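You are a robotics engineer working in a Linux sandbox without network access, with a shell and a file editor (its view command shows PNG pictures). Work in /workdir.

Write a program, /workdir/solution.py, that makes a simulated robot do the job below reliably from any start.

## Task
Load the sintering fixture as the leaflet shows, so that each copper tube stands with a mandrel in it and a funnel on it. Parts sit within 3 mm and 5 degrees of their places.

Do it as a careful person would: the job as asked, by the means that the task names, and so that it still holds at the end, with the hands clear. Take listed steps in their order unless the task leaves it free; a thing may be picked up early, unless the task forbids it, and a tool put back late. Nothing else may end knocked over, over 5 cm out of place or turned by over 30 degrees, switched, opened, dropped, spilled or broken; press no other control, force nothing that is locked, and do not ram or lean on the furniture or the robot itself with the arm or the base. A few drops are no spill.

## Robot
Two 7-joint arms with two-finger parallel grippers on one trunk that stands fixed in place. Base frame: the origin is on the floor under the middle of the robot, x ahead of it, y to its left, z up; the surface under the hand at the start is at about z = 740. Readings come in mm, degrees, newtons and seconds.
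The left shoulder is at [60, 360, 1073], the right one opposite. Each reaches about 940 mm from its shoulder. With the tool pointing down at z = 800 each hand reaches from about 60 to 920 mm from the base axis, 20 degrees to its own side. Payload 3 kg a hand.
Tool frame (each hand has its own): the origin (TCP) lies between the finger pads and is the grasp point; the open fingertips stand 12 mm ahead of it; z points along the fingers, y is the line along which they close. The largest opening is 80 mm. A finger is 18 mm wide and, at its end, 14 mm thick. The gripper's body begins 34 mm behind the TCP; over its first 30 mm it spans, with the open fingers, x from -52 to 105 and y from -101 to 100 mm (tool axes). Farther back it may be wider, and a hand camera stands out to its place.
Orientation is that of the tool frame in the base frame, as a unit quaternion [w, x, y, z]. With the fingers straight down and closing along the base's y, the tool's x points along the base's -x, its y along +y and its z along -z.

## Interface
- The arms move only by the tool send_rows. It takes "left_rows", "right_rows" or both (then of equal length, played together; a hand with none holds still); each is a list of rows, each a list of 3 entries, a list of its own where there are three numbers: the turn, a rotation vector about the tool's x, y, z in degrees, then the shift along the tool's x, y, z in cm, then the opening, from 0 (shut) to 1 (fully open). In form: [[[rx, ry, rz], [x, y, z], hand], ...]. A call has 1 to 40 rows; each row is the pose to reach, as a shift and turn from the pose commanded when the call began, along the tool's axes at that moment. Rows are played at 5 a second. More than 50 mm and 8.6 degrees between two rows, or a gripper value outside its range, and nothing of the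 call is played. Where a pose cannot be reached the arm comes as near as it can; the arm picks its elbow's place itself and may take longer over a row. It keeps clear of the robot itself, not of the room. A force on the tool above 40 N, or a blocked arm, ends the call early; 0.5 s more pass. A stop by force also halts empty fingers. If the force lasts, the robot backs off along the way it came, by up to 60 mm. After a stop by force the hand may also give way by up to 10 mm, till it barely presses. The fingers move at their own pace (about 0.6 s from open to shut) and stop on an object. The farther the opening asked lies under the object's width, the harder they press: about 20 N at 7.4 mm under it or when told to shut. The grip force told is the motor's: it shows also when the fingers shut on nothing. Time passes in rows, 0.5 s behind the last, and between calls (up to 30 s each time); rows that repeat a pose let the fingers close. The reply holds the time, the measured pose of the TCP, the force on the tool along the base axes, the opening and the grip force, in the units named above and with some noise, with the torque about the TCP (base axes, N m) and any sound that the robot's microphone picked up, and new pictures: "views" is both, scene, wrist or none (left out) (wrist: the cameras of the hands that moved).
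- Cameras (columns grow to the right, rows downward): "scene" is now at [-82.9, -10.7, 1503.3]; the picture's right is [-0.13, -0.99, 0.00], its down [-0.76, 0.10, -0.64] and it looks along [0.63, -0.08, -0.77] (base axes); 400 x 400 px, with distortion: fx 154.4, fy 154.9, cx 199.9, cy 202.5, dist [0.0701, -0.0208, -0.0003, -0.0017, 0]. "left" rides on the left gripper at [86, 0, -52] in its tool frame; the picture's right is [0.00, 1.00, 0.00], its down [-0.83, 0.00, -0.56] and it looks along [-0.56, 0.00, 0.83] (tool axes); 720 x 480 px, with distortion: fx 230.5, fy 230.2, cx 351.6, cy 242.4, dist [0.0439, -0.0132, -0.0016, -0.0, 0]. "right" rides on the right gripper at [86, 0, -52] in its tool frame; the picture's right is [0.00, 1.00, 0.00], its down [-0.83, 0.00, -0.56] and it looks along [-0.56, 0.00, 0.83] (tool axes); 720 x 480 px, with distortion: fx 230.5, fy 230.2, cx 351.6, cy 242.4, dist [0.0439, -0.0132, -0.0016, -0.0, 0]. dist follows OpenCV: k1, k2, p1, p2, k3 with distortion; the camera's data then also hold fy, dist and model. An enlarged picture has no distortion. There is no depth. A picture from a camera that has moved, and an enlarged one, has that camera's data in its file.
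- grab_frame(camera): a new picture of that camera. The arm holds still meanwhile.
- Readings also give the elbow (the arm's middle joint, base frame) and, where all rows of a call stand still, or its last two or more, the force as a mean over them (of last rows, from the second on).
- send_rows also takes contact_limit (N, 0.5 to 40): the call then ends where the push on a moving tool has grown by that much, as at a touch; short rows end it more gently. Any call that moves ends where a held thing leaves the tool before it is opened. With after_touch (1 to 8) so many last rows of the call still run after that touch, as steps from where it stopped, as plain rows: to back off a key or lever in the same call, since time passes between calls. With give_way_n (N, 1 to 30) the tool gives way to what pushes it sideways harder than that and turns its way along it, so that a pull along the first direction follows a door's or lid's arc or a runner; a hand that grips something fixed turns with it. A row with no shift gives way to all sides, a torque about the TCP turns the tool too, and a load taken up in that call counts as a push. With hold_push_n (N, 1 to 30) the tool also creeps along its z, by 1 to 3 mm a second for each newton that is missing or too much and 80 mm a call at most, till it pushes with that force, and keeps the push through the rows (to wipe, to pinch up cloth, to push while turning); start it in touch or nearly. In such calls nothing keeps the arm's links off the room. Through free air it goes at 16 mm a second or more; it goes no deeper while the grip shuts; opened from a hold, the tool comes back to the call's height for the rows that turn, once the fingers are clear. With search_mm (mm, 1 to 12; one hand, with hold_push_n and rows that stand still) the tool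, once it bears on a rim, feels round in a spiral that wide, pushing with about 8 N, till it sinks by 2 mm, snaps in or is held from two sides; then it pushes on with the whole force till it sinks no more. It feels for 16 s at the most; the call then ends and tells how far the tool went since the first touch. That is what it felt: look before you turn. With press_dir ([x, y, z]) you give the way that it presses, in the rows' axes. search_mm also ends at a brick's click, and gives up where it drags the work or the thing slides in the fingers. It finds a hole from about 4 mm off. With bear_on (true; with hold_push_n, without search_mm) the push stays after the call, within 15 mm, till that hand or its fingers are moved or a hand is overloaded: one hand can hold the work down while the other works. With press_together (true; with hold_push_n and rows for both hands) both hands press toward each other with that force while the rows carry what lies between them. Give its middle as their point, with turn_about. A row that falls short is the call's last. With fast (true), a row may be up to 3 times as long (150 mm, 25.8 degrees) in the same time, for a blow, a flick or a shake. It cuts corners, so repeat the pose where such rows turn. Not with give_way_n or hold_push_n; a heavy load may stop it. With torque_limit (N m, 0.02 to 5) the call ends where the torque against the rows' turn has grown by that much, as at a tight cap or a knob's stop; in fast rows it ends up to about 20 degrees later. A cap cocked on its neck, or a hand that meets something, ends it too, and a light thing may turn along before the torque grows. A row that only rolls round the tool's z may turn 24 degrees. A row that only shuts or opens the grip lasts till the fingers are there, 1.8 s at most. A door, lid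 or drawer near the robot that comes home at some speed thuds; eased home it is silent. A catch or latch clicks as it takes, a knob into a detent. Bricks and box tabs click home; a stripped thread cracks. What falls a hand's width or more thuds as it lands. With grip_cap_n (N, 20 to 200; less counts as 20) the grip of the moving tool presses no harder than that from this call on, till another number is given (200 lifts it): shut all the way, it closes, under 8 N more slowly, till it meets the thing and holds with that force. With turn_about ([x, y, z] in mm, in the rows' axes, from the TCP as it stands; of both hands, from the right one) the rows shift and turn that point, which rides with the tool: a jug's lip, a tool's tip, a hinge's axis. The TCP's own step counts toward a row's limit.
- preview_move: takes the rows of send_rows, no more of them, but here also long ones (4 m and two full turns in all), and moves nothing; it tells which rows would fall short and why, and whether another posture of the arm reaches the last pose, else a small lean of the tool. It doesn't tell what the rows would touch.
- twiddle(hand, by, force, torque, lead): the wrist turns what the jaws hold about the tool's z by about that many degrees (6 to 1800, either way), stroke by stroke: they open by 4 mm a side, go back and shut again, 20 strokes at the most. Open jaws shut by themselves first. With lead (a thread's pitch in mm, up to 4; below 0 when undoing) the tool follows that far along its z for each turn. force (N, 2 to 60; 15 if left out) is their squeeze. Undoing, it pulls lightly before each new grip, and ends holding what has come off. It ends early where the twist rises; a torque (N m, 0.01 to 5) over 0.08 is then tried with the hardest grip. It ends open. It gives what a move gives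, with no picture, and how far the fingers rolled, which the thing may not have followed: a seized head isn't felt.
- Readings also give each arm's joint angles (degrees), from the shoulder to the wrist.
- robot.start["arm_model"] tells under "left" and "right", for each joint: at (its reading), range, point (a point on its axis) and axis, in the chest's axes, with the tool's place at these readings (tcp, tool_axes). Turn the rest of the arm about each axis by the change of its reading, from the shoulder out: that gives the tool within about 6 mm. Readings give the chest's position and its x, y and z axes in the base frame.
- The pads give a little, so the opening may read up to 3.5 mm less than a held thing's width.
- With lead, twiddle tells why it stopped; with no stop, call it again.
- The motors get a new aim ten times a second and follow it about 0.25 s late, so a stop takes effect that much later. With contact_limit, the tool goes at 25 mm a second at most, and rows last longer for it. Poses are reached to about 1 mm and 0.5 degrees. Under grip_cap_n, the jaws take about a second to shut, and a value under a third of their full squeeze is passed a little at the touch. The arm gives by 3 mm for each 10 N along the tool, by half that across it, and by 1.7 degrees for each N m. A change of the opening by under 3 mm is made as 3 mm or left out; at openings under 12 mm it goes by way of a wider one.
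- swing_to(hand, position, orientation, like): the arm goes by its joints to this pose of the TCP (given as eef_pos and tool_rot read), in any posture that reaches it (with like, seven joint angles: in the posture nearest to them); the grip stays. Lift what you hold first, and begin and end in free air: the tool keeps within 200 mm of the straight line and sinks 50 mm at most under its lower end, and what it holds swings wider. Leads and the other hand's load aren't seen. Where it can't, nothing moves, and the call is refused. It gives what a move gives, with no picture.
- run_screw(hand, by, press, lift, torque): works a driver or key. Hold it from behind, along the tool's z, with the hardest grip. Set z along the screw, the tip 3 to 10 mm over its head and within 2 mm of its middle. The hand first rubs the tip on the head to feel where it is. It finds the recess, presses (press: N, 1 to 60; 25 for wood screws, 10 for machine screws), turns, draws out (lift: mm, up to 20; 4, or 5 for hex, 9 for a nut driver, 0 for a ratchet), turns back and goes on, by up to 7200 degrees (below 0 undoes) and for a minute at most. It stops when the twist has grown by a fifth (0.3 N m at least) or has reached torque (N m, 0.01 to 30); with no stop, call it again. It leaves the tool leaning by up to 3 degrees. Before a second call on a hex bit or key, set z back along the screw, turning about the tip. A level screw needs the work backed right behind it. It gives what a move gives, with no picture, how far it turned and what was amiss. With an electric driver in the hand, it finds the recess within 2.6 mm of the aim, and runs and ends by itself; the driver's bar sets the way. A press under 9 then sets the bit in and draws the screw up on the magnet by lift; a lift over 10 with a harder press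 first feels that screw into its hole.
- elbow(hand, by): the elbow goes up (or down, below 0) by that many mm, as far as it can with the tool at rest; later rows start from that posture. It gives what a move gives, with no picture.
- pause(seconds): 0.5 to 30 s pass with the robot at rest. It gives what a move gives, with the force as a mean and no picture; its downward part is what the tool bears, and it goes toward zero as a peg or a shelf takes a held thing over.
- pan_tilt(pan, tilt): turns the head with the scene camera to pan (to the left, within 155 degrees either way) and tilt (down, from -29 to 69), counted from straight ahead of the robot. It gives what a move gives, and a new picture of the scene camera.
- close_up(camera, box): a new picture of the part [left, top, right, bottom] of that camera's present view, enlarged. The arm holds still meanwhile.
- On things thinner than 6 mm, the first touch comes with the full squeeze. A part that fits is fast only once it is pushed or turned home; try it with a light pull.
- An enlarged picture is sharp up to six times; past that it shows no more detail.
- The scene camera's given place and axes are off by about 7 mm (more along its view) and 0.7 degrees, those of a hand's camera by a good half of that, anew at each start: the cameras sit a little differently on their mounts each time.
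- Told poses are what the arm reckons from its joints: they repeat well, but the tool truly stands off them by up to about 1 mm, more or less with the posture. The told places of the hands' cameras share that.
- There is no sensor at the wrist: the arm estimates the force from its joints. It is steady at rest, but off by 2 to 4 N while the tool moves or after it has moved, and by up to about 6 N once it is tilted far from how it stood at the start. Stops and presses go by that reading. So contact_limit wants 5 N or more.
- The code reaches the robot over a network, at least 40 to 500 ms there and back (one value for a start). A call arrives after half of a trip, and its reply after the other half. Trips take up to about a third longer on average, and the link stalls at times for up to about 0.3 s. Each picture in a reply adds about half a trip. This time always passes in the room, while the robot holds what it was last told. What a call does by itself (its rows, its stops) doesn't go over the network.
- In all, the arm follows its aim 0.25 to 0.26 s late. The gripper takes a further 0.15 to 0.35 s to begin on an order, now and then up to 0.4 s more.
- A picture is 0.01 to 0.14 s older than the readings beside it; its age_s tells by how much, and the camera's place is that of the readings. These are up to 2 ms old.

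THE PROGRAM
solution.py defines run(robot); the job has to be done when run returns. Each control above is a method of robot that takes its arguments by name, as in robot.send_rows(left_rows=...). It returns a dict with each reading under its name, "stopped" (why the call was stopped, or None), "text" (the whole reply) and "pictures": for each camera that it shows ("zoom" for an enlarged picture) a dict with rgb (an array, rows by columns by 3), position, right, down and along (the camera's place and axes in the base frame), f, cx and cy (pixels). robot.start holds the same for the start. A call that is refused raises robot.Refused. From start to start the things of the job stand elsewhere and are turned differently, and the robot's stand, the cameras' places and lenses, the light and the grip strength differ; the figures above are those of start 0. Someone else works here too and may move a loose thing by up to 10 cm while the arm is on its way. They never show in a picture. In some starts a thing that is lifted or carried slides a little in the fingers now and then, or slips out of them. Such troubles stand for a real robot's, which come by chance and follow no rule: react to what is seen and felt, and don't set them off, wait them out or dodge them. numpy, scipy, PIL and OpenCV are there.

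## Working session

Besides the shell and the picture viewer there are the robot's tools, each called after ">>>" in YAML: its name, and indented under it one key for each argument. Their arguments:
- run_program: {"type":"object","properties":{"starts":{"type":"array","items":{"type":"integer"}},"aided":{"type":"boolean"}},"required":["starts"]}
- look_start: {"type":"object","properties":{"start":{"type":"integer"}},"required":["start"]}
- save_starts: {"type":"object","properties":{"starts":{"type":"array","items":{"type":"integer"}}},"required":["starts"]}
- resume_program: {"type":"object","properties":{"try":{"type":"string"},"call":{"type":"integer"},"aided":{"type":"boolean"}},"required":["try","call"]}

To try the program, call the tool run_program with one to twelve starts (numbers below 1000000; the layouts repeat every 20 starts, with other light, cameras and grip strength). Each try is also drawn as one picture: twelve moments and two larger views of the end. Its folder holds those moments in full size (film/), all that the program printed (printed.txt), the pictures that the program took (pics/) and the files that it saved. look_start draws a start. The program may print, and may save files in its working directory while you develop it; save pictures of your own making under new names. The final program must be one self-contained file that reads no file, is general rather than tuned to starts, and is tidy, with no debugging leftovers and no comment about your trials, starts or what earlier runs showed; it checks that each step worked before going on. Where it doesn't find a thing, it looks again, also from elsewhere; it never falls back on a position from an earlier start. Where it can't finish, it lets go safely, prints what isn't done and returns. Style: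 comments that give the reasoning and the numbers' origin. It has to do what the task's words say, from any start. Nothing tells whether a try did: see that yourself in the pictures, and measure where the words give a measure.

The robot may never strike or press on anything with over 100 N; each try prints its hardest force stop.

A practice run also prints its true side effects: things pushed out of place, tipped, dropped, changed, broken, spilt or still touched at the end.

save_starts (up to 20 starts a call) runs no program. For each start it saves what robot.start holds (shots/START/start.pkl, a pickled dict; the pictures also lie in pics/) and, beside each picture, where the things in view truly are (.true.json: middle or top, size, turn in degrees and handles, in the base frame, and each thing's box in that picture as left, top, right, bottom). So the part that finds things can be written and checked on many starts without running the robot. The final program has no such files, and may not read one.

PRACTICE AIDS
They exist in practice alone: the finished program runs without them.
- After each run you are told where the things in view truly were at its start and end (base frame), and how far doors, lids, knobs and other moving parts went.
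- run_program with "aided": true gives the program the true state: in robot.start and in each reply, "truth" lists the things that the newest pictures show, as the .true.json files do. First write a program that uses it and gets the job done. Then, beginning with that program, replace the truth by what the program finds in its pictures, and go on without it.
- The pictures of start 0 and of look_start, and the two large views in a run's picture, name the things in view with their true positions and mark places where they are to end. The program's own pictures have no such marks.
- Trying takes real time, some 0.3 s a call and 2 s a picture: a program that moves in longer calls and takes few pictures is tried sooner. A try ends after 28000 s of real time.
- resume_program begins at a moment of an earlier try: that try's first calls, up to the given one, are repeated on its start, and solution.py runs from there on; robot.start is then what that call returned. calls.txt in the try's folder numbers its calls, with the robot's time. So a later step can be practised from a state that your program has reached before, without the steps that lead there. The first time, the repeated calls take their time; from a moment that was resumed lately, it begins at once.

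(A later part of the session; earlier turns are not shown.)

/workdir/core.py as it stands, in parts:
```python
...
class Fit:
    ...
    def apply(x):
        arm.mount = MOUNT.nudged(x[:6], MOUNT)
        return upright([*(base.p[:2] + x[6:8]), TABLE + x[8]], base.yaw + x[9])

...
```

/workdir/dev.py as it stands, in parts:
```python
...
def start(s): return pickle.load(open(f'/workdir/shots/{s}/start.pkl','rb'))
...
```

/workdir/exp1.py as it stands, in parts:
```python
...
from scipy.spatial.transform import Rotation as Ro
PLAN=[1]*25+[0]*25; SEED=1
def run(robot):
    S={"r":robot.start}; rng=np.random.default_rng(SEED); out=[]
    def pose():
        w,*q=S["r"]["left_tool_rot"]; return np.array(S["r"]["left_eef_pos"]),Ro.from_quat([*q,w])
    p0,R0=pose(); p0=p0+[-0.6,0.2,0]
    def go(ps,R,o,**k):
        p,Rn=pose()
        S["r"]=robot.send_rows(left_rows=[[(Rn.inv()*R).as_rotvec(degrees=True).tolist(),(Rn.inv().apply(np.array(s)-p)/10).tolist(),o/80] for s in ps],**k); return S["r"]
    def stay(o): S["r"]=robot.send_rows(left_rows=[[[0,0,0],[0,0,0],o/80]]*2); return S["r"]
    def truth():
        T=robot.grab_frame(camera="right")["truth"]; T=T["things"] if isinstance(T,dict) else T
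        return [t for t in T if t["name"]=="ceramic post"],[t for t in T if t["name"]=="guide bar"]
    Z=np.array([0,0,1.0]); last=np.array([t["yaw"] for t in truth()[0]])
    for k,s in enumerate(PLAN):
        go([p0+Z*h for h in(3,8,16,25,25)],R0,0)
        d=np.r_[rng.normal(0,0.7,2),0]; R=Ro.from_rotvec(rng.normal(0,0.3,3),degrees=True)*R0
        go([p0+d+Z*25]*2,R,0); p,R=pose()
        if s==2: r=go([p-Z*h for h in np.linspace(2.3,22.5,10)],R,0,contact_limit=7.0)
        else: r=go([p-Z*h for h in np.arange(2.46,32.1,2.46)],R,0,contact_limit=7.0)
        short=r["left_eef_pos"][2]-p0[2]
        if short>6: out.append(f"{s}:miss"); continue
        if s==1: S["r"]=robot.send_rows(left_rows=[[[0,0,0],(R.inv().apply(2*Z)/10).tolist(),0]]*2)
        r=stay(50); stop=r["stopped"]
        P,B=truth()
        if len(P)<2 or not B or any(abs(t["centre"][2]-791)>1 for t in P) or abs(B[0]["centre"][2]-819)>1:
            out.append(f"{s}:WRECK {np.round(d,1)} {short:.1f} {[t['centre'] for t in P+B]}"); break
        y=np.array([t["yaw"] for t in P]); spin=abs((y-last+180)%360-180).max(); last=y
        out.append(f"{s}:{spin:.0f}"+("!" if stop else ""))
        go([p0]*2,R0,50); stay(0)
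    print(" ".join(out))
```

```bash
cd /workdir && for r in 015_start12 015_start9 018_start21 018_start25 018_start27 020_start38; do echo $r $(awk '/pick guide bar/{a=$6;p=1;pit=$(NF-1)} p&&/ put 0/{q=1} q&&/ down /{print a,pit,$1,$4; exit}' runs/$r/log.txt); done
python - <<'EOF'
s=open('/workdir/exp1.py').read()
s=s.replace('''def run(robot):
''','''def run(robot):
    H="left" if robot.start["left_finger_gap"]<45 else "right"; O="right" if H=="left" else "left"
''')
s=s.replace('"left_tool_rot"','H+"_tool_rot"').replace('"left_eef_pos"','H+"_eef_pos"').replace('camera="right"','camera=O')
s=s.replace('''robot.send_rows(left_rows=[[(Rn.inv()*R).as_rotvec(degrees=True).tolist(),(Rn.inv().apply(np.array(s)-p)/10).tolist(),o/80] for s in ps],**k)''','''robot.send_rows(**{H+"_rows":[[(Rn.inv()*R).as_rotvec(degrees=True).tolist(),(Rn.inv().apply(np.array(s)-p)/10).tolist(),o/80] for s in ps]},**k)''')
s=s.replace('left_rows=[[[0,0,0],[0,0,0],o/80]]*2','**{H+"_rows":[[[0,0,0],[0,0,0],o/80]]*2}').replace('left_rows=[[[0,0,0],(R.inv().apply(2*Z)/10).tolist(),0]]*2','**{H+"_rows":[[[0,0,0],(R.inv().apply(2*Z)/10).tolist(),0]]*2}')
s=s.replace('; p0=p0+[-0.6,0.2,0]','').replace('PLAN=[1]*25+[0]*25','PLAN=[0]*20').replace('''    for k,s in enumerate(PLAN):''','''    out.append(str(last))
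    for k,s in enumerate(PLAN):''')
open('/workdir/exp1.py','w').write(s)
EOF
cp exp1.py solution.py
```

```text
015_start12 left 0.00 105 1.63
015_start9 right 0.00 120 0.35
018_start21 left 0.00 124 0.42
018_start25 right -12.00 100 -0.00
018_start27 left 0.00 109 -0.13
020_start38 right 0.00 129 0.94
```

>>> resume_program:
  try: "018_start21"
  call: 124
  aided: true

```text
start 21: the program ran to its end; ended at 404 s after 76 calls; force stops 0; side effects: sin post0 broken; picture: runs/027_start21/film.png
truly, at the start (base frame, mm): ceramic post middle [535.0, 264.0, 792.0], turned -100.0 degrees; ceramic post middle [528.0, 221.0, 792.0], turned -100.0 degrees; guide bar middle [550.0, -40.0, 746.0], turned -142.0 degrees; swaged tube middle [746.0, 355.0, 801.0], turned -107.0 degrees; swaged tube middle [733.0, 313.0, 801.0], turned -107.0 degrees; swaged tube middle [721.0, 271.0, 801.0], turned -107.0 degrees; steel mandrel middle [791.0, -180.0, 813.0], turned -89.0 degrees; steel mandrel middle [791.0, -224.0, 813.0], turned -89.0 degrees; steel mandrel middle [792.0, -268.0, 813.0], turned -89.0 degrees; powder funnel middle [512.0, -199.0, 765.0], turned 125.0 degrees; powder funnel middle [773.0, -379.0, 765.0], turned -161.0 degrees; powder funnel middle [582.0, -190.0, 765.0], turned -128.0 degrees; post stand middle [532.0, 243.0, 755.0], turned -100.0 degrees; tube stand middle [733.0, 313.0, 755.0], turned -107.0 degrees; mandrel stand middle [791.0, -224.0, 755.0], turned -89.0 degrees
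truly, at the end (base frame, mm): ceramic post middle [12551.0, 8601.0, -59978.0], turned -82.0 degrees; ceramic post middle [710.0, 143.0, 791.0], turned -33.0 degrees; guide bar middle [710.0, 48.0, 803.0], turned -90.0 degrees; swaged tube middle [746.0, 355.0, 801.0], turned -107.0 degrees; swaged tube middle [733.0, 313.0, 801.0], turned -107.0 degrees; swaged tube middle [721.0, 271.0, 801.0], turned -107.0 degrees; steel mandrel middle [791.0, -180.0, 813.0], turned -89.0 degrees; steel mandrel middle [791.0, -224.0, 813.0], turned -89.0 degrees; steel mandrel middle [792.0, -268.0, 813.0], turned -89.0 degrees; powder funnel middle [512.0, -199.0, 765.0], turned 125.0 degrees; powder funnel middle [773.0, -379.0, 765.0], turned -161.0 degrees; powder funnel middle [582.0, -190.0, 765.0], turned -128.0 degrees; post stand middle [531.0, 243.0, 755.0], turned -100.0 degrees; tube stand middle [733.0, 313.0, 755.0], turned -107.0 degrees; sintering leaflet middle [985.0, 147.0, 873.0], turned -96.0 degrees; mandrel stand middle [791.0, -224.0, 755.0], turned -89.0 degrees
[-70. -40.] 0:1 0:1 0:0 0:0 0:0 0:1 0:0 0:0 0:1 0:0 0:WRECK [ 0.2 -0.6  0. ] -0.2 [[12551.0, 8601.0, -59978.0], [710.0, 143.0, 791.0], [710.0, 48.0, 803.0]]
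```

>>> resume_program:
  try: "020_start38"
  call: 129
  aided: true

```text
start 38: the program ran to its end; ended at 442 s after 141 calls; force stops 0; side effects: sin bar is still touched; picture: runs/028_start38/film.png
truly, at the start (base frame, mm): ceramic post middle [635.0, 301.0, 792.0], turned -93.0 degrees; ceramic post middle [633.0, 258.0, 792.0], turned -93.0 degrees; guide bar middle [542.0, 117.0, 746.0], turned -37.0 degrees; swaged tube middle [748.0, 296.0, 801.0], turned -75.0 degrees; swaged tube middle [760.0, 253.0, 801.0], turned -75.0 degrees; swaged tube middle [771.0, 211.0, 801.0], turned -75.0 degrees; steel mandrel middle [631.0, -246.0, 813.0], turned -75.0 degrees; steel mandrel middle [643.0, -289.0, 813.0], turned -75.0 degrees; steel mandrel middle [654.0, -331.0, 813.0], turned -75.0 degrees; powder funnel middle [624.0, -175.0, 765.0], turned 28.0 degrees; powder funnel middle [600.0, -94.0, 765.0], turned 69.0 degrees; powder funnel middle [532.0, -126.0, 765.0], turned -156.0 degrees; post stand middle [634.0, 280.0, 755.0], turned -93.0 degrees; mandrel stand middle [643.0, -289.0, 755.0], turned -75.0 degrees; tube stand middle [760.0, 253.0, 755.0], turned -75.0 degrees
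truly, at the end (base frame, mm): ceramic post middle [710.0, -145.0, 791.0], turned -14.0 degrees; ceramic post middle [710.0, 45.0, 791.0], turned -169.0 degrees; guide bar middle [710.0, -50.0, 819.0], turned -90.0 degrees; swaged tube middle [748.0, 296.0, 801.0], turned -75.0 degrees; swaged tube middle [760.0, 253.0, 801.0], turned -75.0 degrees; swaged tube middle [771.0, 211.0, 801.0], turned -75.0 degrees; steel mandrel middle [631.0, -246.0, 813.0], turned -75.0 degrees; steel mandrel middle [643.0, -289.0, 813.0], turned -75.0 degrees; steel mandrel middle [654.0, -331.0, 813.0], turned -75.0 degrees; powder funnel middle [624.0, -175.0, 765.0], turned 28.0 degrees; powder funnel middle [600.0, -94.0, 765.0], turned 69.0 degrees; powder funnel middle [532.0, -126.0, 765.0], turned -156.0 degrees; mandrel stand middle [643.0, -289.0, 755.0], turned -75.0 degrees; sintering leaflet middle [969.0, 18.0, 873.0], turned -99.0 degrees; tube stand middle [760.0, 253.0, 755.0], turned -75.0 degrees; post stand middle [634.0, 280.0, 755.0], turned -93.0 degrees
[ -18. -169.] 0:0 0:0 0:0 0:0 0:1 0:0 0:1 0:0 0:0 0:1 0:1 0:1 0:0 0:0 0:0 0:0 0:0 0:0 0:0 0:1
```

```bash
cd /workdir && tail -9 runs/026_start34/calls.txt; cat > exp2.py <<'EOF'
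import numpy as np, cv2
from scipy.spatial.transform import Rotation as Ro
PLAN=[8]*30; SEED=2; P0=[-0.6,0.2,0]
def run(robot):
    H="left" if robot.start["left_finger_gap"]<45 else "right"; O="right" if H=="left" else "left"
    S={"r":robot.start}; rng=np.random.default_rng(SEED); out=[]
    def pose():
        w,*q=S["r"][H+"_tool_rot"]; return np.array(S["r"][H+"_eef_pos"]),Ro.from_quat([*q,w])
    p0,R0=pose(); p0=p0+P0
    def send(rows,name,**k):
        r=S["r"]=robot.send_rows(**{H+"_rows":rows},**k)
        if r["stopped"] and "as much as was asked" not in r["stopped"]: out.append("!"+name)
        return r
    def go(ps,R,o,name,**k):
        p,Rn=pose(); return send([[(Rn.inv()*R).as_rotvec(degrees=True).tolist(),(Rn.inv().apply(np.array(s)-p)/10).tolist(),o/80] for s in ps],name,**k)
    def stay(o,name): return send([[[0,0,0],[0,0,0],o/80]]*2,name)
    def truth(name,level):
        T=robot.grab_frame(camera=O)["truth"]; T=T["things"] if isinstance(T,dict) else T
        P,B=[t for t in T if t["name"]=="ceramic post"],[t for t in T if t["name"]=="guide bar"]
        if len(P)<2 or not B or any(abs(t["centre"][2]-791)>1 for t in P) or (level and abs(B[0]["centre"][2]-819)>1):
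            out.append(f"WRECK {name} {[(t['centre'],t['tilt']) for t in P+B]}"); raise StopIteration
        y=np.array([t["yaw"] for t in P]); spin=abs((y-S.get("y",y)+180)%360-180).max(); S["y"]=y
        return f"{spin:.0f}"
    Z=np.array([0,0,1.0]); truth("start",1)
    try:
      for k,s in enumerate(PLAN):
        d=np.r_[rng.normal(0,0.6,2),0]; R=Ro.from_rotvec(rng.normal(0,0.25,3),degrees=True)*R0
        go([p0+Z*h for h in(3,8,16,25)],R0,0,"up"); go([p0+d+Z*25]*2,R,0,"aside"); p,R=pose()
        # s: height over the shoulders at which it lets go; 0 presses
        r=go([p-Z*h for h in (np.arange(2.46,32.1,2.46) if s==0 else np.r_[np.linspace(2,25-s,9),25-s])],R,0,"down",contact_limit=7.0)
        if r[H+"_eef_pos"][2]-p0[2]>s+4: out.append("miss"); continue
        a=truth("held",0); stay(50,"open"); out.append(a+"/"+truth("open",1))
        go([p0]*2,R0,50,"back"); stay(0,"shut")
    except StopIteration: pass
    print(" ".join(out))
EOF
cp exp2.py solution.py
```

```text
141 276.1 s grab_frame
142 277.3 s send_rows
143 279.2 s send_rows
144 280.9 s send_rows
145 282.0 s send_rows
146 285.3 s send_rows
147 286.4 s send_rows
148 287.6 s send_rows
149 288.3 s grab_frame
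```

>>> resume_program:
  try: "020_start34"
  call: 134
  aided: true

```text
start 34: the program ran to its end; ended at 289 s after 16 calls; force stops 0; side effects: sin post1 broken; sin bar is still touched; picture: runs/029_start34/film.png
truly, at the start (base frame, mm): ceramic post middle [484.0, 186.0, 792.0], turned -124.0 degrees; ceramic post middle [459.0, 149.0, 792.0], turned -124.0 degrees; guide bar middle [469.0, -48.0, 746.0], turned 130.0 degrees; swaged tube middle [600.0, 225.0, 801.0], turned -81.0 degrees; swaged tube middle [607.0, 182.0, 801.0], turned -81.0 degrees; swaged tube middle [613.0, 138.0, 801.0], turned -81.0 degrees; steel mandrel middle [693.0, -148.0, 813.0], turned -102.0 degrees; steel mandrel middle [684.0, -191.0, 813.0], turned -102.0 degrees; steel mandrel middle [675.0, -234.0, 813.0], turned -102.0 degrees; powder funnel middle [584.0, -336.0, 765.0], turned -97.0 degrees; powder funnel middle [491.0, -376.0, 765.0], turned 13.0 degrees; powder funnel middle [498.0, -445.0, 765.0], turned -64.0 degrees; tube stand middle [607.0, 182.0, 755.0], turned -81.0 degrees; mandrel stand middle [684.0, -191.0, 755.0], turned -102.0 degrees; post stand middle [471.0, 168.0, 755.0], turned -124.0 degrees; sintering leaflet middle [857.0, -99.0, 873.0], turned -94.0 degrees
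truly, at the end (base frame, mm): ceramic post middle [610.0, 45.0, 791.0], turned -56.0 degrees; ceramic post middle [12452.0, 7498.0, -59978.0], turned 45.0 degrees; guide bar middle [611.0, -58.0, 828.0], turned 90.0 degrees; swaged tube middle [600.0, 225.0, 801.0], turned -81.0 degrees; swaged tube middle [607.0, 182.0, 801.0], turned -81.0 degrees; swaged tube middle [613.0, 138.0, 801.0], turned -81.0 degrees; steel mandrel middle [693.0, -148.0, 813.0], turned -102.0 degrees; steel mandrel middle [684.0, -191.0, 813.0], turned -102.0 degrees; steel mandrel middle [675.0, -234.0, 813.0], turned -102.0 degrees; powder funnel middle [584.0, -336.0, 765.0], turned -97.0 degrees; powder funnel middle [491.0, -376.0, 765.0], turned 13.0 degrees; powder funnel middle [498.0, -445.0, 765.0], turned -64.0 degrees; mandrel stand middle [684.0, -191.0, 755.0], turned -102.0 degrees; sintering leaflet middle [857.0, -99.0, 873.0], turned -94.0 degrees; tube stand middle [607.0, 182.0, 755.0], turned -81.0 degrees; post stand middle [471.0, 168.0, 755.0], turned -124.0 degrees
1/157 miss WRECK held [([610.0, 45.0, 791.0], 0), ([12452.0, 7498.0, -59978.0], 2), ([611.0, -58.0, 828.0], 5)]
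```

```bash
cd /workdir && python - <<'EOF'
s=open('/workdir/exp2.py').read()
s=s.replace('''    try:
      for k,s in''','''    if TWIST:
        go([p0+Z*h for h in(3,8,16,25,60,100)]+[p0+[-20*k,35*k,100] for k in range(1,8)],R0,0,"away")
        home=robot.start; q=lambda a:[0,-np.sin(np.radians(a/2)),np.cos(np.radians(a/2)),0]
        robot.swing_to(hand="right",position=[600,-250,1050],orientation=q(0),like=[5.5,-2.1,4.6,133.1,0.2,49.0,9.9]); H,O=O,H
        S["r"]=robot.pause(seconds=0.5); D=Ro.from_quat([0,1,0,0]); c=np.array([610.3,-145,0]); p=pose()[0]
        go(list(np.linspace(p,c+Z*900,8)[1:])+[c+Z*h for h in(860,830,810,798,798)],D,32,"r"); stay(0,"r")
        for a in (7,14): go([c+Z*798]*2,Ro.from_euler("z",a,degrees=True)*D,0,"r")
        stay(32,"r"); go([c+Z*h for h in(810,840,880,920,960,1000,1040)],pose()[1],32,"r")
        w=home["right_tool_rot"]; robot.swing_to(hand="right",position=list(home["right_eef_pos"]),orientation=list(w),like=list(home["right_joint angles"])); H,O=O,H
        S["r"]=robot.pause(seconds=0.5); go([p0+[-20*k,35*k,100] for k in range(6,-1,-1)]+[p0+Z*60,p0+Z*25,p0+Z*25],R0,0,"back")
        out.append("twisted "+truth("twist",0)+str(S["y"]))
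    try:
      for k,s in''').replace('PLAN=[8]*30','TWIST=1; PLAN=[0]*12').replace('''go([p0+Z*h for h in(3,8,16,25)],R0,0,"up")''','''go([p0+Z*h for h in((3,8,16,25) if k or not TWIST else (25,))],R0,0,"up")''')
open('/workdir/exp2.py','w').write(s)
EOF
cp exp2.py solution.py
```

```text
(no output)
```

>>> resume_program:
  try: "020_start34"
  call: 134
  aided: true

```text
start 34: the program ran to its end; ended at 313 s after 28 calls; force stops 0; side effects: sin post1 broken; picture: runs/030_start34/film.png
truly, at the start (base frame, mm): ceramic post middle [484.0, 186.0, 792.0], turned -124.0 degrees; ceramic post middle [459.0, 149.0, 792.0], turned -124.0 degrees; guide bar middle [469.0, -48.0, 746.0], turned 130.0 degrees; swaged tube middle [600.0, 225.0, 801.0], turned -81.0 degrees; swaged tube middle [607.0, 182.0, 801.0], turned -81.0 degrees; swaged tube middle [613.0, 138.0, 801.0], turned -81.0 degrees; steel mandrel middle [693.0, -148.0, 813.0], turned -102.0 degrees; steel mandrel middle [684.0, -191.0, 813.0], turned -102.0 degrees; steel mandrel middle [675.0, -234.0, 813.0], turned -102.0 degrees; powder funnel middle [584.0, -336.0, 765.0], turned -97.0 degrees; powder funnel middle [491.0, -376.0, 765.0], turned 13.0 degrees; powder funnel middle [498.0, -445.0, 765.0], turned -64.0 degrees; tube stand middle [607.0, 182.0, 755.0], turned -81.0 degrees; mandrel stand middle [684.0, -191.0, 755.0], turned -102.0 degrees; post stand middle [471.0, 168.0, 755.0], turned -124.0 degrees; sintering leaflet middle [857.0, -99.0, 873.0], turned -94.0 degrees
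truly, at the end (base frame, mm): ceramic post middle [610.0, 43.0, 791.0], turned 146.0 degrees; ceramic post middle [12451.0, 7497.0, -59978.0], turned -169.0 degrees; guide bar middle [609.0, -52.0, 804.0], turned 89.0 degrees; swaged tube middle [600.0, 225.0, 801.0], turned -81.0 degrees; swaged tube middle [607.0, 182.0, 801.0], turned -81.0 degrees; swaged tube middle [613.0, 138.0, 801.0], turned -81.0 degrees; steel mandrel middle [693.0, -148.0, 813.0], turned -102.0 degrees; steel mandrel middle [684.0, -191.0, 813.0], turned -102.0 degrees; steel mandrel middle [675.0, -234.0, 813.0], turned -102.0 degrees; powder funnel middle [584.0, -336.0, 765.0], turned -97.0 degrees; powder funnel middle [491.0, -376.0, 765.0], turned 13.0 degrees; powder funnel middle [498.0, -445.0, 765.0], turned -64.0 degrees; mandrel stand middle [684.0, -191.0, 755.0], turned -102.0 degrees; sintering leaflet middle [857.0, -99.0, 873.0], turned -94.0 degrees; tube stand middle [607.0, 182.0, 755.0], turned -81.0 degrees; post stand middle [471.0, 168.0, 755.0], turned -124.0 degrees
twisted 14[ 146. -155.] 1/1 WRECK open [([610.0, 43.0, 791.0], 3), ([12451.0, 7497.0, -59978.0], 1), ([608.0, -52.0, 804.0], 10)]
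```

```bash
cd /workdir && tail -3 runs/025_start34/calls.txt; python - <<'EOF'
s=open('/workdir/exp2.py').read()
i=s.index('    if TWIST:'); j=s.index('    try:\n      for k,s in')
s=s[:i]+s[j:]
s=s.replace('H="left" if robot.start["left_finger_gap"]<45 else "right"','H="left"').replace('TWIST=1; PLAN=[0]*12','TWIST=0; PLAN=[0]*10').replace('P0=[-0.6,0.2,0]','P0=[-0.5,0.2,-2]')
s=s.replace('''    try:
      for k,s in''','''    try:
      R0=Ro.from_euler("z",-90,degrees=True)*Ro.from_quat([0,1,0,0]); go([p0+Z*2,p0,p0],R0,50,"level")
      for k in range(10):
        e=np.array([(-1)**k*8.3,0,0]); go([p0+e*f for f in(.5,.8,1,1,1,.5,0,0)],R0,50,"poke"); out.append("p"+truth("poke",1))
      for k in range(10):
        go([p0+[(-1)**k*0.9,0,0]]*2,R0,50,"aside"); stay(0,"shut"); stay(50,"open"); out.append("g"+truth("grip",1))
      go([p0]*2,R0,50,"back"); stay(0,"shut")
      for k,s in''')
open('/workdir/exp3.py','w').write(s)
EOF
cp exp3.py solution.py
```

```text
137 268.8 s close_up
138 270.2 s send_rows
139 270.4 s close_up
```

>>> resume_program:
  try: "025_start34"
  call: 139
  aided: true

```text
start 34: the program crashed; ended at 271 s after 2 calls; force stops 0; side effects: none; picture: runs/031_start34/film.png
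truly, at the start (base frame, mm): ceramic post middle [484.0, 186.0, 792.0], turned -124.0 degrees; ceramic post middle [459.0, 149.0, 792.0], turned -124.0 degrees; guide bar middle [469.0, -48.0, 746.0], turned 130.0 degrees; swaged tube middle [600.0, 225.0, 801.0], turned -81.0 degrees; swaged tube middle [607.0, 182.0, 801.0], turned -81.0 degrees; swaged tube middle [613.0, 138.0, 801.0], turned -81.0 degrees; steel mandrel middle [693.0, -148.0, 813.0], turned -102.0 degrees; steel mandrel middle [684.0, -191.0, 813.0], turned -102.0 degrees; steel mandrel middle [675.0, -234.0, 813.0], turned -102.0 degrees; powder funnel middle [584.0, -336.0, 765.0], turned -97.0 degrees; powder funnel middle [491.0, -376.0, 765.0], turned 13.0 degrees; powder funnel middle [498.0, -445.0, 765.0], turned -64.0 degrees; tube stand middle [607.0, 182.0, 755.0], turned -81.0 degrees; mandrel stand middle [684.0, -191.0, 755.0], turned -102.0 degrees; post stand middle [471.0, 168.0, 755.0], turned -124.0 degrees; sintering leaflet middle [857.0, -99.0, 873.0], turned -94.0 degrees
truly, at the end (base frame, mm): ceramic post middle [610.0, 45.0, 791.0], turned 146.0 degrees; ceramic post middle [610.0, -145.0, 791.0], turned -169.0 degrees; guide bar middle [611.0, -50.0, 819.0], turned 90.0 degrees; swaged tube middle [600.0, 225.0, 801.0], turned -81.0 degrees; swaged tube middle [607.0, 182.0, 801.0], turned -81.0 degrees; swaged tube middle [613.0, 138.0, 801.0], turned -81.0 degrees; steel mandrel middle [693.0, -148.0, 813.0], turned -102.0 degrees; steel mandrel middle [684.0, -191.0, 813.0], turned -102.0 degrees; steel mandrel middle [675.0, -234.0, 813.0], turned -102.0 degrees; powder funnel middle [584.0, -336.0, 765.0], turned -97.0 degrees; powder funnel middle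 [491.0, -376.0, 765.0], turned 13.0 degrees; powder funnel middle [498.0, -445.0, 765.0], turned -64.0 degrees; mandrel stand middle [684.0, -191.0, 755.0], turned -102.0 degrees; sintering leaflet middle [857.0, -99.0, 873.0], turned -94.0 degrees; tube stand middle [607.0, 182.0, 755.0], turned -81.0 degrees; post stand middle [471.0, 168.0, 755.0], turned -124.0 degrees
Traceback (most recent call last):
  File "solution.py", line 26, in run
    R0=Ro.from_euler("z",-90,degrees=True)*Ro.from_quat([0,1,0,0]); go([p0+Z*2,p0,p0],R0,50,"level")
                                                                    ~~^^^^^^^^^^^^^^^^^^^^^^^^^^^^^^
  File "solution.py", line 15, in go
    p,Rn=pose(); return send([[(Rn.inv()*R).as_rotvec(degrees=True).tolist(),(Rn.inv().apply(np.array(s)-p)/10).tolist(),o/80] for s in ps],name,**k)
                        ~~~~^^^^^^^^^^^^^^^^^^^^^^^^^^^^^^^^^^^^^^^^^^^^^^^^^^^^^^^^^^^^^^^^^^^^^^^^^^^^^^^^^^^^^^^^^^^^^^^^^^^^^^^^^^^^^^^^^^^^^^^^^
  File "solution.py", line 11, in send
    r=S["r"]=robot.send_rows(**{H+"_rows":rows},**k)
             ~~~~~~~~~~~~~~~^^^^^^^^^^^^^^^^^^^^^^^^
Refused: row 1 steps farther than a row can; nothing moved
```

```bash
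cd /workdir && sed -i 's/R0=Ro.from_euler("z",-90,degrees=True)\*Ro.from_quat(\[0,1,0,0\]); go/R1=Ro.from_euler("z",-90,degrees=True)*Ro.from_quat([0,1,0,0]); go([p0+Z*2]*2,R0*Ro.from_rotvec((R0.inv()*R1).as_rotvec()\/2),50,"half"); R0=R1; go/' exp3.py && cp exp3.py solution.py && grep -c half solution.py
```

```text
1
```

>>> resume_program:
  try: "025_start34"
  call: 139
  aided: true

```text
start 34: the program ran to its end; ended at 337 s after 55 calls; force stops 0; side effects: sin post1 broken; sin bar is still touched; picture: runs/032_start34/film.png
truly, at the start (base frame, mm): ceramic post middle [484.0, 186.0, 792.0], turned -124.0 degrees; ceramic post middle [459.0, 149.0, 792.0], turned -124.0 degrees; guide bar middle [469.0, -48.0, 746.0], turned 130.0 degrees; swaged tube middle [600.0, 225.0, 801.0], turned -81.0 degrees; swaged tube middle [607.0, 182.0, 801.0], turned -81.0 degrees; swaged tube middle [613.0, 138.0, 801.0], turned -81.0 degrees; steel mandrel middle [693.0, -148.0, 813.0], turned -102.0 degrees; steel mandrel middle [684.0, -191.0, 813.0], turned -102.0 degrees; steel mandrel middle [675.0, -234.0, 813.0], turned -102.0 degrees; powder funnel middle [584.0, -336.0, 765.0], turned -97.0 degrees; powder funnel middle [491.0, -376.0, 765.0], turned 13.0 degrees; powder funnel middle [498.0, -445.0, 765.0], turned -64.0 degrees; tube stand middle [607.0, 182.0, 755.0], turned -81.0 degrees; mandrel stand middle [684.0, -191.0, 755.0], turned -102.0 degrees; post stand middle [471.0, 168.0, 755.0], turned -124.0 degrees; sintering leaflet middle [857.0, -99.0, 873.0], turned -94.0 degrees
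truly, at the end (base frame, mm): ceramic post middle [611.0, 46.0, 792.0], turned 73.0 degrees; ceramic post middle [12451.0, 7497.0, -59978.0], turned -107.0 degrees; guide bar middle [598.0, -46.0, 836.0], turned 81.0 degrees; swaged tube middle [600.0, 225.0, 801.0], turned -81.0 degrees; swaged tube middle [607.0, 182.0, 801.0], turned -81.0 degrees; swaged tube middle [613.0, 138.0, 801.0], turned -81.0 degrees; steel mandrel middle [693.0, -148.0, 813.0], turned -102.0 degrees; steel mandrel middle [684.0, -191.0, 813.0], turned -102.0 degrees; steel mandrel middle [675.0, -234.0, 813.0], turned -102.0 degrees; powder funnel middle [584.0, -336.0, 765.0], turned -97.0 degrees; powder funnel middle [491.0, -376.0, 765.0], turned 13.0 degrees; powder funnel middle [498.0, -445.0, 765.0], turned -64.0 degrees; mandrel stand middle [684.0, -191.0, 755.0], turned -102.0 degrees; tube stand middle [607.0, 182.0, 755.0], turned -81.0 degrees; sintering leaflet middle [857.0, -99.0, 873.0], turned -94.0 degrees; post stand middle [471.0, 168.0, 755.0], turned -124.0 degrees
p0 p0 p0 p0 p0 p0 p0 p0 p0 p0 g0 g0 g0 g0 g0 g0 g0 WRECK grip [([611.0, 46.0, 792.0], 3), ([12451.0, 7497.0, -59978.0], 1), ([598.0, -46.0, 836.0], 10)]
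```

```bash
cd /workdir && python - <<'EOF'
s=open('/workdir/exp2.py').read()
i=s.index('    if TWIST:'); j=s.index('    try:\n      for k,s in')
s=s[:i]+s[j:]
s=s.replace('TWIST=1; PLAN=[0]*12','TWIST=0; PLAN=[(0,1.3)]*8+[(1.3,0)]*6+[(-1.3,0)]*6+[(0,0)]*6+[(0,-1.3)]*6')
s=s.replace('for k,s in enumerate(PLAN):','for k,d in enumerate(PLAN):').replace('d=np.r_[rng.normal(0,0.6,2),0]; R=Ro.from_rotvec(rng.normal(0,0.25,3),degrees=True)*R0','d=np.r_[d,0]; s=0; R=R0')
s=s.replace('''        a=truth("held",0); stay(50,"open"); out.append(a+"/"+truth("open",1))''','''        e=np.array(r[H+"_eef_pos"])-g; out.append(f"({e[0]:.1f},{e[1]:.1f})"); stay(50,"open"); out.append(truth("open",1))''')
s=s.replace('''stay(0,"shut")''','''g=np.array(stay(0,"shut")[H+"_eef_pos"])''').replace('truth("start",1)','truth("start",1); g=p0')
open('/workdir/exp4.py','w').write(s)
EOF
cp exp4.py solution.py
```

```text
(no output)
```

>>> resume_program:
  try: "020_start34"
  call: 134
  aided: true

```text
start 34: the program ran to its end; ended at 275 s after 6 calls; force stops 1, the hardest at 40 N; side effects: sin post0 broken; sin bar is still touched; picture: runs/033_start34/film.png
truly, at the start (base frame, mm): ceramic post middle [484.0, 186.0, 792.0], turned -124.0 degrees; ceramic post middle [459.0, 149.0, 792.0], turned -124.0 degrees; guide bar middle [469.0, -48.0, 746.0], turned 130.0 degrees; swaged tube middle [600.0, 225.0, 801.0], turned -81.0 degrees; swaged tube middle [607.0, 182.0, 801.0], turned -81.0 degrees; swaged tube middle [613.0, 138.0, 801.0], turned -81.0 degrees; steel mandrel middle [693.0, -148.0, 813.0], turned -102.0 degrees; steel mandrel middle [684.0, -191.0, 813.0], turned -102.0 degrees; steel mandrel middle [675.0, -234.0, 813.0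], turned -102.0 degrees; powder funnel middle [584.0, -336.0, 765.0], turned -97.0 degrees; powder funnel middle [491.0, -376.0, 765.0], turned 13.0 degrees; powder funnel middle [498.0, -445.0, 765.0], turned -64.0 degrees; tube stand middle [607.0, 182.0, 755.0], turned -81.0 degrees; mandrel stand middle [684.0, -191.0, 755.0], turned -102.0 degrees; post stand middle [471.0, 168.0, 755.0], turned -124.0 degrees; sintering leaflet middle [857.0, -99.0, 873.0], turned -94.0 degrees
truly, at the end (base frame, mm): ceramic post middle [12450.0, 8498.0, -59978.0], turned 169.0 degrees; ceramic post middle [610.0, -144.0, 791.0], turned -75.0 degrees; guide bar middle [606.0, -47.0, 830.0], turned 92.0 degrees; swaged tube middle [600.0, 225.0, 801.0], turned -81.0 degrees; swaged tube middle [607.0, 182.0, 801.0], turned -81.0 degrees; swaged tube middle [613.0, 138.0, 801.0], turned -81.0 degrees; steel mandrel middle [693.0, -148.0, 813.0], turned -102.0 degrees; steel mandrel middle [684.0, -191.0, 813.0], turned -102.0 degrees; steel mandrel middle [675.0, -234.0, 813.0], turned -102.0 degrees; powder funnel middle [584.0, -336.0, 765.0], turned -97.0 degrees; powder funnel middle [491.0, -376.0, 765.0], turned 13.0 degrees; powder funnel middle [498.0, -445.0, 765.0], turned -64.0 degrees; mandrel stand middle [684.0, -191.0, 755.0], turned -102.0 degrees; sintering leaflet middle [857.0, -99.0, 873.0], turned -94.0 degrees; tube stand middle [607.0, 182.0, 755.0], turned -81.0 degrees; post stand middle [471.0, 168.0, 755.0], turned -124.0 degrees
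(0.5,0.0) !open WRECK open [([612.0, 45.0, 791.0], 3), ([608.0, -145.0, 791.0], 3), ([610.0, -50.0, 821.0], 4)]
```

```bash
cd /workdir && ls && wc -l src/*.py && cat build.sh && cat src/a_geometry.py
```

```text
an.py
base2.py
base_dev.py
build.sh
cal.pkl
core.py
dev.py
ds.py
ed.py
exp0.py
exp1.py
exp2.py
exp3.py
exp4.py
fit0.py
fit1.py
fr.py
lay.py
lg.sh
off.py
pics
q.py
replay.py
runs
rv.py
sheet.py
shots
solution.py
src
src_v1
start0
t1.py
t10.py
t11.py
t12.py
t13.py
t14.py
t15.py
t16.py
t17.py
t18.py
t19.py
t2.py
t20.py
t21.py
t22.py
t23.py
t24.py
t25.py
t26.py
t3.py
t4.py
t5.py
t6.py
t7.py
t8.py
t9.py
v.png
v2.png
x.pkl
  293 src/a_geometry.py
  308 src/b_vision.py
  126 src/c_survey.py
  176 src/d_arm.py
  199 src/e_plan.py
  623 src/f_job.py
   49 src/z_dev.py
 1774 total
#!/bin/sh
cd /workdir; cat src/[a-z]_*.py > core.py
if [ "$1" = final ]; then grep -v '#DEV$' core.py | sed -e :a -e '/^\n*$/{$d;N;ba' -e '}' > solution.py; else sed "s/MODE_NONE/$1/" core.py > solution.py; fi
python -c "import ast;ast.parse(open('/workdir/solution.py').read())"
"""Load the sintering fixture as its leaflet shows.

Order of the leaflet: two ceramic posts into the base's outer holes, the guide bar
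onto the posts, three tubes through the bar, a mandrel into each tube, a funnel onto
each tube.

Everything is found by laying the outline of a known shape on the edges in the hand
cameras' pictures. The clamped base is the target that calibrates those cameras. Each
part is measured where it stands, again in the fingers, and once more in its seat.

Lengths are mm, angles degrees, forces N. A shape's frame has its origin in the middle
of its underside, z up and x along its length.
"""
import contextlib
import copy
import itertools

import cv2
import numpy as np
from scipy.optimize import least_squares
from scipy.spatial.transform import Rotation

TABLE = 740.0
UP = np.array([0.0, 0.0, 1.0])


# ------------------------------------------------------------------ geometry

def turn(vector):
    return Rotation.from_rotvec(vector, degrees=True).as_matrix()


def turn_of(matrix):
    return Rotation.from_matrix(matrix).as_rotvec(degrees=True)


def unit(v):
    return v / np.maximum(np.linalg.norm(v, axis=-1, keepdims=True), 1e-9)


def length(v):
    return float(np.linalg.norm(v))


def wrap(angle, period=360.0):
    return (angle + period / 2) % period - period / 2


def bearing(v):
    return float(np.degrees(np.arctan2(v[1], v[0])))


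def grid(*axes):
    return np.stack(np.meshgrid(*axes, indexing="ij"), -1).reshape(-1, len(axes))


def spaced(low, high, step):
    return np.linspace(low, high, int(np.ceil(abs(high - low) / step)) + 1)


def circle(count):
    angles = np.linspace(0, 2 * np.pi, count, endpoint=False)
    return np.c_[np.cos(angles), np.sin(angles), 0 * angles]


class Pose:
    """A frame: origin p, and axes as the columns of R."""

    def __init__(self, p=(0, 0, 0), R=np.eye(3)):
        self.p, self.R = np.array(p, float), np.array(R, float)

    def __matmul__(self, other):
        return Pose(self.out(other.p), self.R @ other.R)

    def out(self, points):
        return np.asarray(points, float) @ self.R.T + self.p

    def into(self, points):
        return (np.asarray(points, float) - self.p) @ self.R

    def inverse(self):
        return Pose(-self.p @ self.R, self.R.T)

    def moved(self, shift):
        return Pose(self.p + shift, self.R)

    def nudged(self, by, about):
        """Shifted by by[:3] and turned by by[3:], both in the frame `about`."""
        return about @ Pose(by[:3], turn(by[3:])) @ about.inverse() @ self

    @property
    def yaw(self):
        return bearing(self.R[:, 0])

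    @property
    def tilt(self):
        return float(np.degrees(np.arccos(np.clip(self.R[2, 2], -1, 1))))


def upright(p, yaw=0.0):
    return Pose(p, turn([0, 0, yaw]))


def pierced(box, eye, points):
    """Which points have the box (low corner, high corner) between them and the eye."""
    rays = points - eye
    cuts = (box[:, None] - eye) / np.where(abs(rays) < 1e-9, 1e-9, rays)
    enter, leave = cuts.min(0).max(1), cuts.max(0).min(1)
    return (enter < leave) & (enter < 1) & (leave > 0)


# ------------------------------------------------------------------ shapes
# In a shape's own frame, outline(eye) gives the edges seen from `eye` as points, their
# tangents and their weights, and hides(eye, points) tells which points it covers.
# `skin` is a cloud of surface points for clearance checks.

class Block:
    """A box with a row of chamfered holes, given as (x, radius)."""

    CHAMFER = 1.7

    def __init__(self, size, holes=()):
        self.size, self.holes = np.array(size, float), holes
        a, b, self.height = self.size / [2, 2, 1]
        self.box = np.array([(-a, -b, 0), (a, b, self.height)])
        cloud = grid(spaced(-a, a, 7), spaced(-b, b, 7), spaced(0, self.height, 8))
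        self.skin = cloud[(abs(cloud[:, 0]) == a) | (abs(cloud[:, 1]) == b) | (cloud[:, 2] == self.height)]

    def outline(self, eye):
        half, points, tangents = self.size / 2, [], []
        for across, sign in itertools.product((0, 1), (-1, 1)):
            along = np.eye(3)[1 - across]
            run = spaced(2 - half[1 - across], half[1 - across] - 2, 3 if across else 2)
            foot = run[:, None] * along + sign * half[across] * np.eye(3)[across]
            # A side that is seen clearly adds its lower edge, thinly: shadow blurs it.
            edges = [foot + self.height * UP]
            if sign * eye[across] - half[across] > 0.15 * eye[2]:
                edges.append(foot[::3])
            points += edges
            tangents += [np.tile(along, (len(edge), 1)) for edge in edges]
        # Either rim of a chamfer can be the bolder one, by the light, so both are drawn.
        for x, radius in self.holes:
            out = circle(16)
            foot = radius * out + [x, 0, self.height - self.CHAMFER]
            facing = ((eye - foot) * (UP - out)).sum(1) > 0
            points += [foot + self.CHAMFER * (out + UP), foot[facing]]
            tangents += [np.cross(UP, out), np.cross(UP, out[facing])]
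        points = np.vstack(points)
        return points, np.vstack(tangents), np.ones(len(points))

    def hides(self, eye, points):
        return pierced(self.box + [[0.6], [-0.6]], eye, points)


class Turned:
    """A solid of revolution; the profile (z, radius) runs up its outside."""

    def __init__(self, profile, mouth=None):
        self.outside = np.array(profile, float)
        self.height, self.radius = self.outside[-1, 0], self.outside[:, 1].max()
        self.thickest = self.outside[self.outside[:, 1] == self.radius, 0]  # where that stretch begins and ends
        top = [(self.height, 0)] if mouth is None else [(self.height, mouth), (self.height - 1, mouth)]
        self.profile = np.vstack([(0, 0), self.outside, top])
        self.skin = np.vstack([self.radius_at(z) * circle(int(self.radius) + 5) + z * UP
                               for z in spaced(0, self.height, 5)])

    def radius_at(self, z):
        return np.interp(z, *self.outside.T, left=0, right=0)

    def contains(self, points):
        return np.hypot(points[..., 0], points[..., 1]) < self.radius_at(points[..., 2]) - 0.25

    def outline(self, eye):
        """Only its ends and steps tell how far the part is along its axis, so the edges
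        near them weigh five times as much as the middle of a long flank."""
        far, towards = max(np.hypot(eye[0], eye[1]), 1e-6), np.arctan2(eye[1], eye[0])
        steps = np.diff(self.profile, axis=0)
        normals = unit(np.c_[-steps[:, 1], steps[:, 0]])
        rows = []
        # Flanks: the two lines on each cone along which the sight grazes it.
        for (z0, r0), (dz, dr) in zip(self.profile, steps):
            cosine = (r0 + dr / dz * (eye[2] - z0)) / far if dz > 2 else 1
            if abs(cosine) < 1:
                up = spaced(0.7, dz - 0.7, 2)[:, None]
                weights = 0.4 + 1.6 * np.exp(-(np.minimum(up, dz - up) / 10) ** 2)
                for angle in towards + np.arccos(cosine) * np.array([-1, 1]):
                    out = np.array([np.cos(angle), np.sin(angle), 0])
                    run = dr / dz * out + UP
                    rows.append(np.hstack([r0 * out + z0 * UP + up * run, 0 * up + unit(run), weights]))
        # Rims: where a face in sight meets one out of sight, or makes a sharp corner.
        # A rim seen edge-on would count twice on one line, so its weight is halved; from
        # over 200 mm away it is only a few pixels across, and counts ever less.
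        for k in range(1, len(steps)):
            z, r = self.profile[k]
            out = circle(int(24 + 2 * r))
            facing = [n[0] * (eye[2] - z) + n[1] * (out @ eye - r) > 0 for n in normals[k - 1:k + 1]]
            sharp = normals[k - 1] @ normals[k] < 0.6
            keep = (facing[0] != facing[1]) | (sharp & facing[0] & facing[1])
            weight = min(2, 0.8 + r / 4) * (min(1, 0.5 + abs(eye[2] - z) / far) if keep.all() else 1)
            weight *= min(1, 200 / length(eye - z * UP)) ** 2
            rows.append(np.c_[r * out + z * UP, np.cross(UP, out), np.full(len(out), weight)][keep])
        rows = np.vstack(rows)
        sight = rows[:, None, :3] + unit(eye - rows[:, :3])[:, None] * np.arange(1.5, 70, 1.5)[:, None]
        rows = rows[~self.contains(sight).any(1)]
        return rows[:, :3], rows[:, 3:6], rows[:, 6]

    def hides(self, eye, points):
        """Each line of sight is tried where it passes nearest to the axis."""
        rays = unit(eye - points) + 1e-9
        nearest = -(points * rays)[:, :2].sum(1) / (rays[:, :2] ** 2).sum(1)
        ends = np.sort(([0.1, self.height - 0.1] - points[:, 2:]) / rays[:, 2:], axis=1)
        along = np.maximum(np.clip(nearest, *ends.T)[:, None] + [-8, -3, 0, 3, 8], 0)
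        return self.contains(points[:, None] + rays[:, None] * along[..., None]).any(1)

    def lying(self, point, pointing):
        """Its pose at rest on its side, the middle over the point and the top pointing
        that way. It tilts to where its middle comes lowest."""
        z, r = self.outside.T
        tilts = np.radians(np.arange(-12, 12.5, 0.5))
        heights = (np.outer(np.cos(tilts), r) - np.outer(np.sin(tilts), z - self.height / 2)).max(1)
        R = turn([0, 0, pointing]) @ turn([0, 90 - np.degrees(tilts[heights.argmin()]), 0])
        return Pose(point + heights.min() * UP - R[:, 2] * self.height / 2, R)


class Group:
    """Shapes that stand together, each as (shape, pose)."""

    def __init__(self, members):
        self.members = members

    def outline(self, eye):
        rows = []
        for k, (shape, pose) in enumerate(self.members):
            points, tangents, weights = shape.outline(pose.into(eye))
            row = np.c_[pose.out(points), tangents @ pose.R.T, weights]
            rows.append(row[~Group(self.members[:k] + self.members[k + 1:]).hides(eye, row[:, :3])])
        rows = np.vstack(rows)
        return rows[:, :3], rows[:, 3:6], rows[:, 6]

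    def hides(self, eye, points):
        hidden = np.zeros(len(points), bool)
        for shape, pose in self.members:
            hidden |= shape.hides(pose.into(eye), pose.into(points))
        return hidden


class Leaflet:
    """An A3 sheet that stands on its long edge and leans back along y by 28 degrees."""

    WIDTH, SLOPE = 420, 298
    PLANE = Pose(R=turn([90 - 28, 0, 0]))

    def __init__(self):
        # The skin is a little larger and 3 mm nearer, for the error in finding it.
        self.skin = self.points(grid(spaced(-220, 220, 10), spaced(0, self.SLOPE + 10, 10))) - [0, 3, 0]

    def points(self, uv):
        return uv @ self.PLANE.R[:, :2].T

    def outline(self, eye):
        sides = grid([-self.WIDTH / 2, self.WIDTH / 2], spaced(5, self.SLOPE - 5, 5))
        top = grid(spaced(5 - self.WIDTH / 2, self.WIDTH / 2 - 5, 5), [self.SLOPE])
        tangents = np.vstack([0 * sides + [0, 1], 0 * top + [1, 0]])
        return self.points(np.vstack([sides, top])), self.points(tangents), np.ones(len(tangents))

    def hides(self, eye, points):
        box = np.array([(-self.WIDTH / 2, 0, -2), (self.WIDTH / 2, self.SLOPE, -1)])
        return pierced(box, self.PLANE.into(eye), self.PLANE.into(points))


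def middle(shape, pose):
    return pose.out(shape.height / 2 * UP)


def course(shape, pose):
    """Which way a thing points on the table; None for a round one that stands."""
    if isinstance(shape, Turned):
        return bearing(pose.R[:, 2]) if 20 < pose.tilt < 160 else None
    return pose.yaw


# Sizes of the kit, measured from enlarged side and top views of each piece.
POST_X, TUBE_X = (-95.0, 95.0), (-48.0, 0.0, 48.0)
BASE = Block((236, 70, 28), [(x, 5.15) for x in POST_X] + [(x, 6.2) for x in TUBE_X])
BAR = Block((220, 36, 12), [(x, 4.6) for x in POST_X] + [(x, 6.7) for x in TUBE_X])
CLAMP = Block((26, 22, 40))
SHORT_STAND, LONG_STAND = Block((88, 56, 30)), Block((132, 56, 30))
POST = Turned([(0, 4), (1, 5), (18, 5), (18, 9), (63, 9), (63, 4), (77, 4), (81, 2)])
TUBE = Turned([(0, 4.2), (8, 6), (110, 6)], mouth=4.8)
MANDREL = Turned([(0, 1.9), (4, 3.5), (131, 3.5), (135, 1.9)])
FUNNEL = Turned([(0, 12), (34, 12), (40.5, 17), (50, 17)], mouth=14.5)
LEAFLET = Leaflet()
ALONE = Group([])
```

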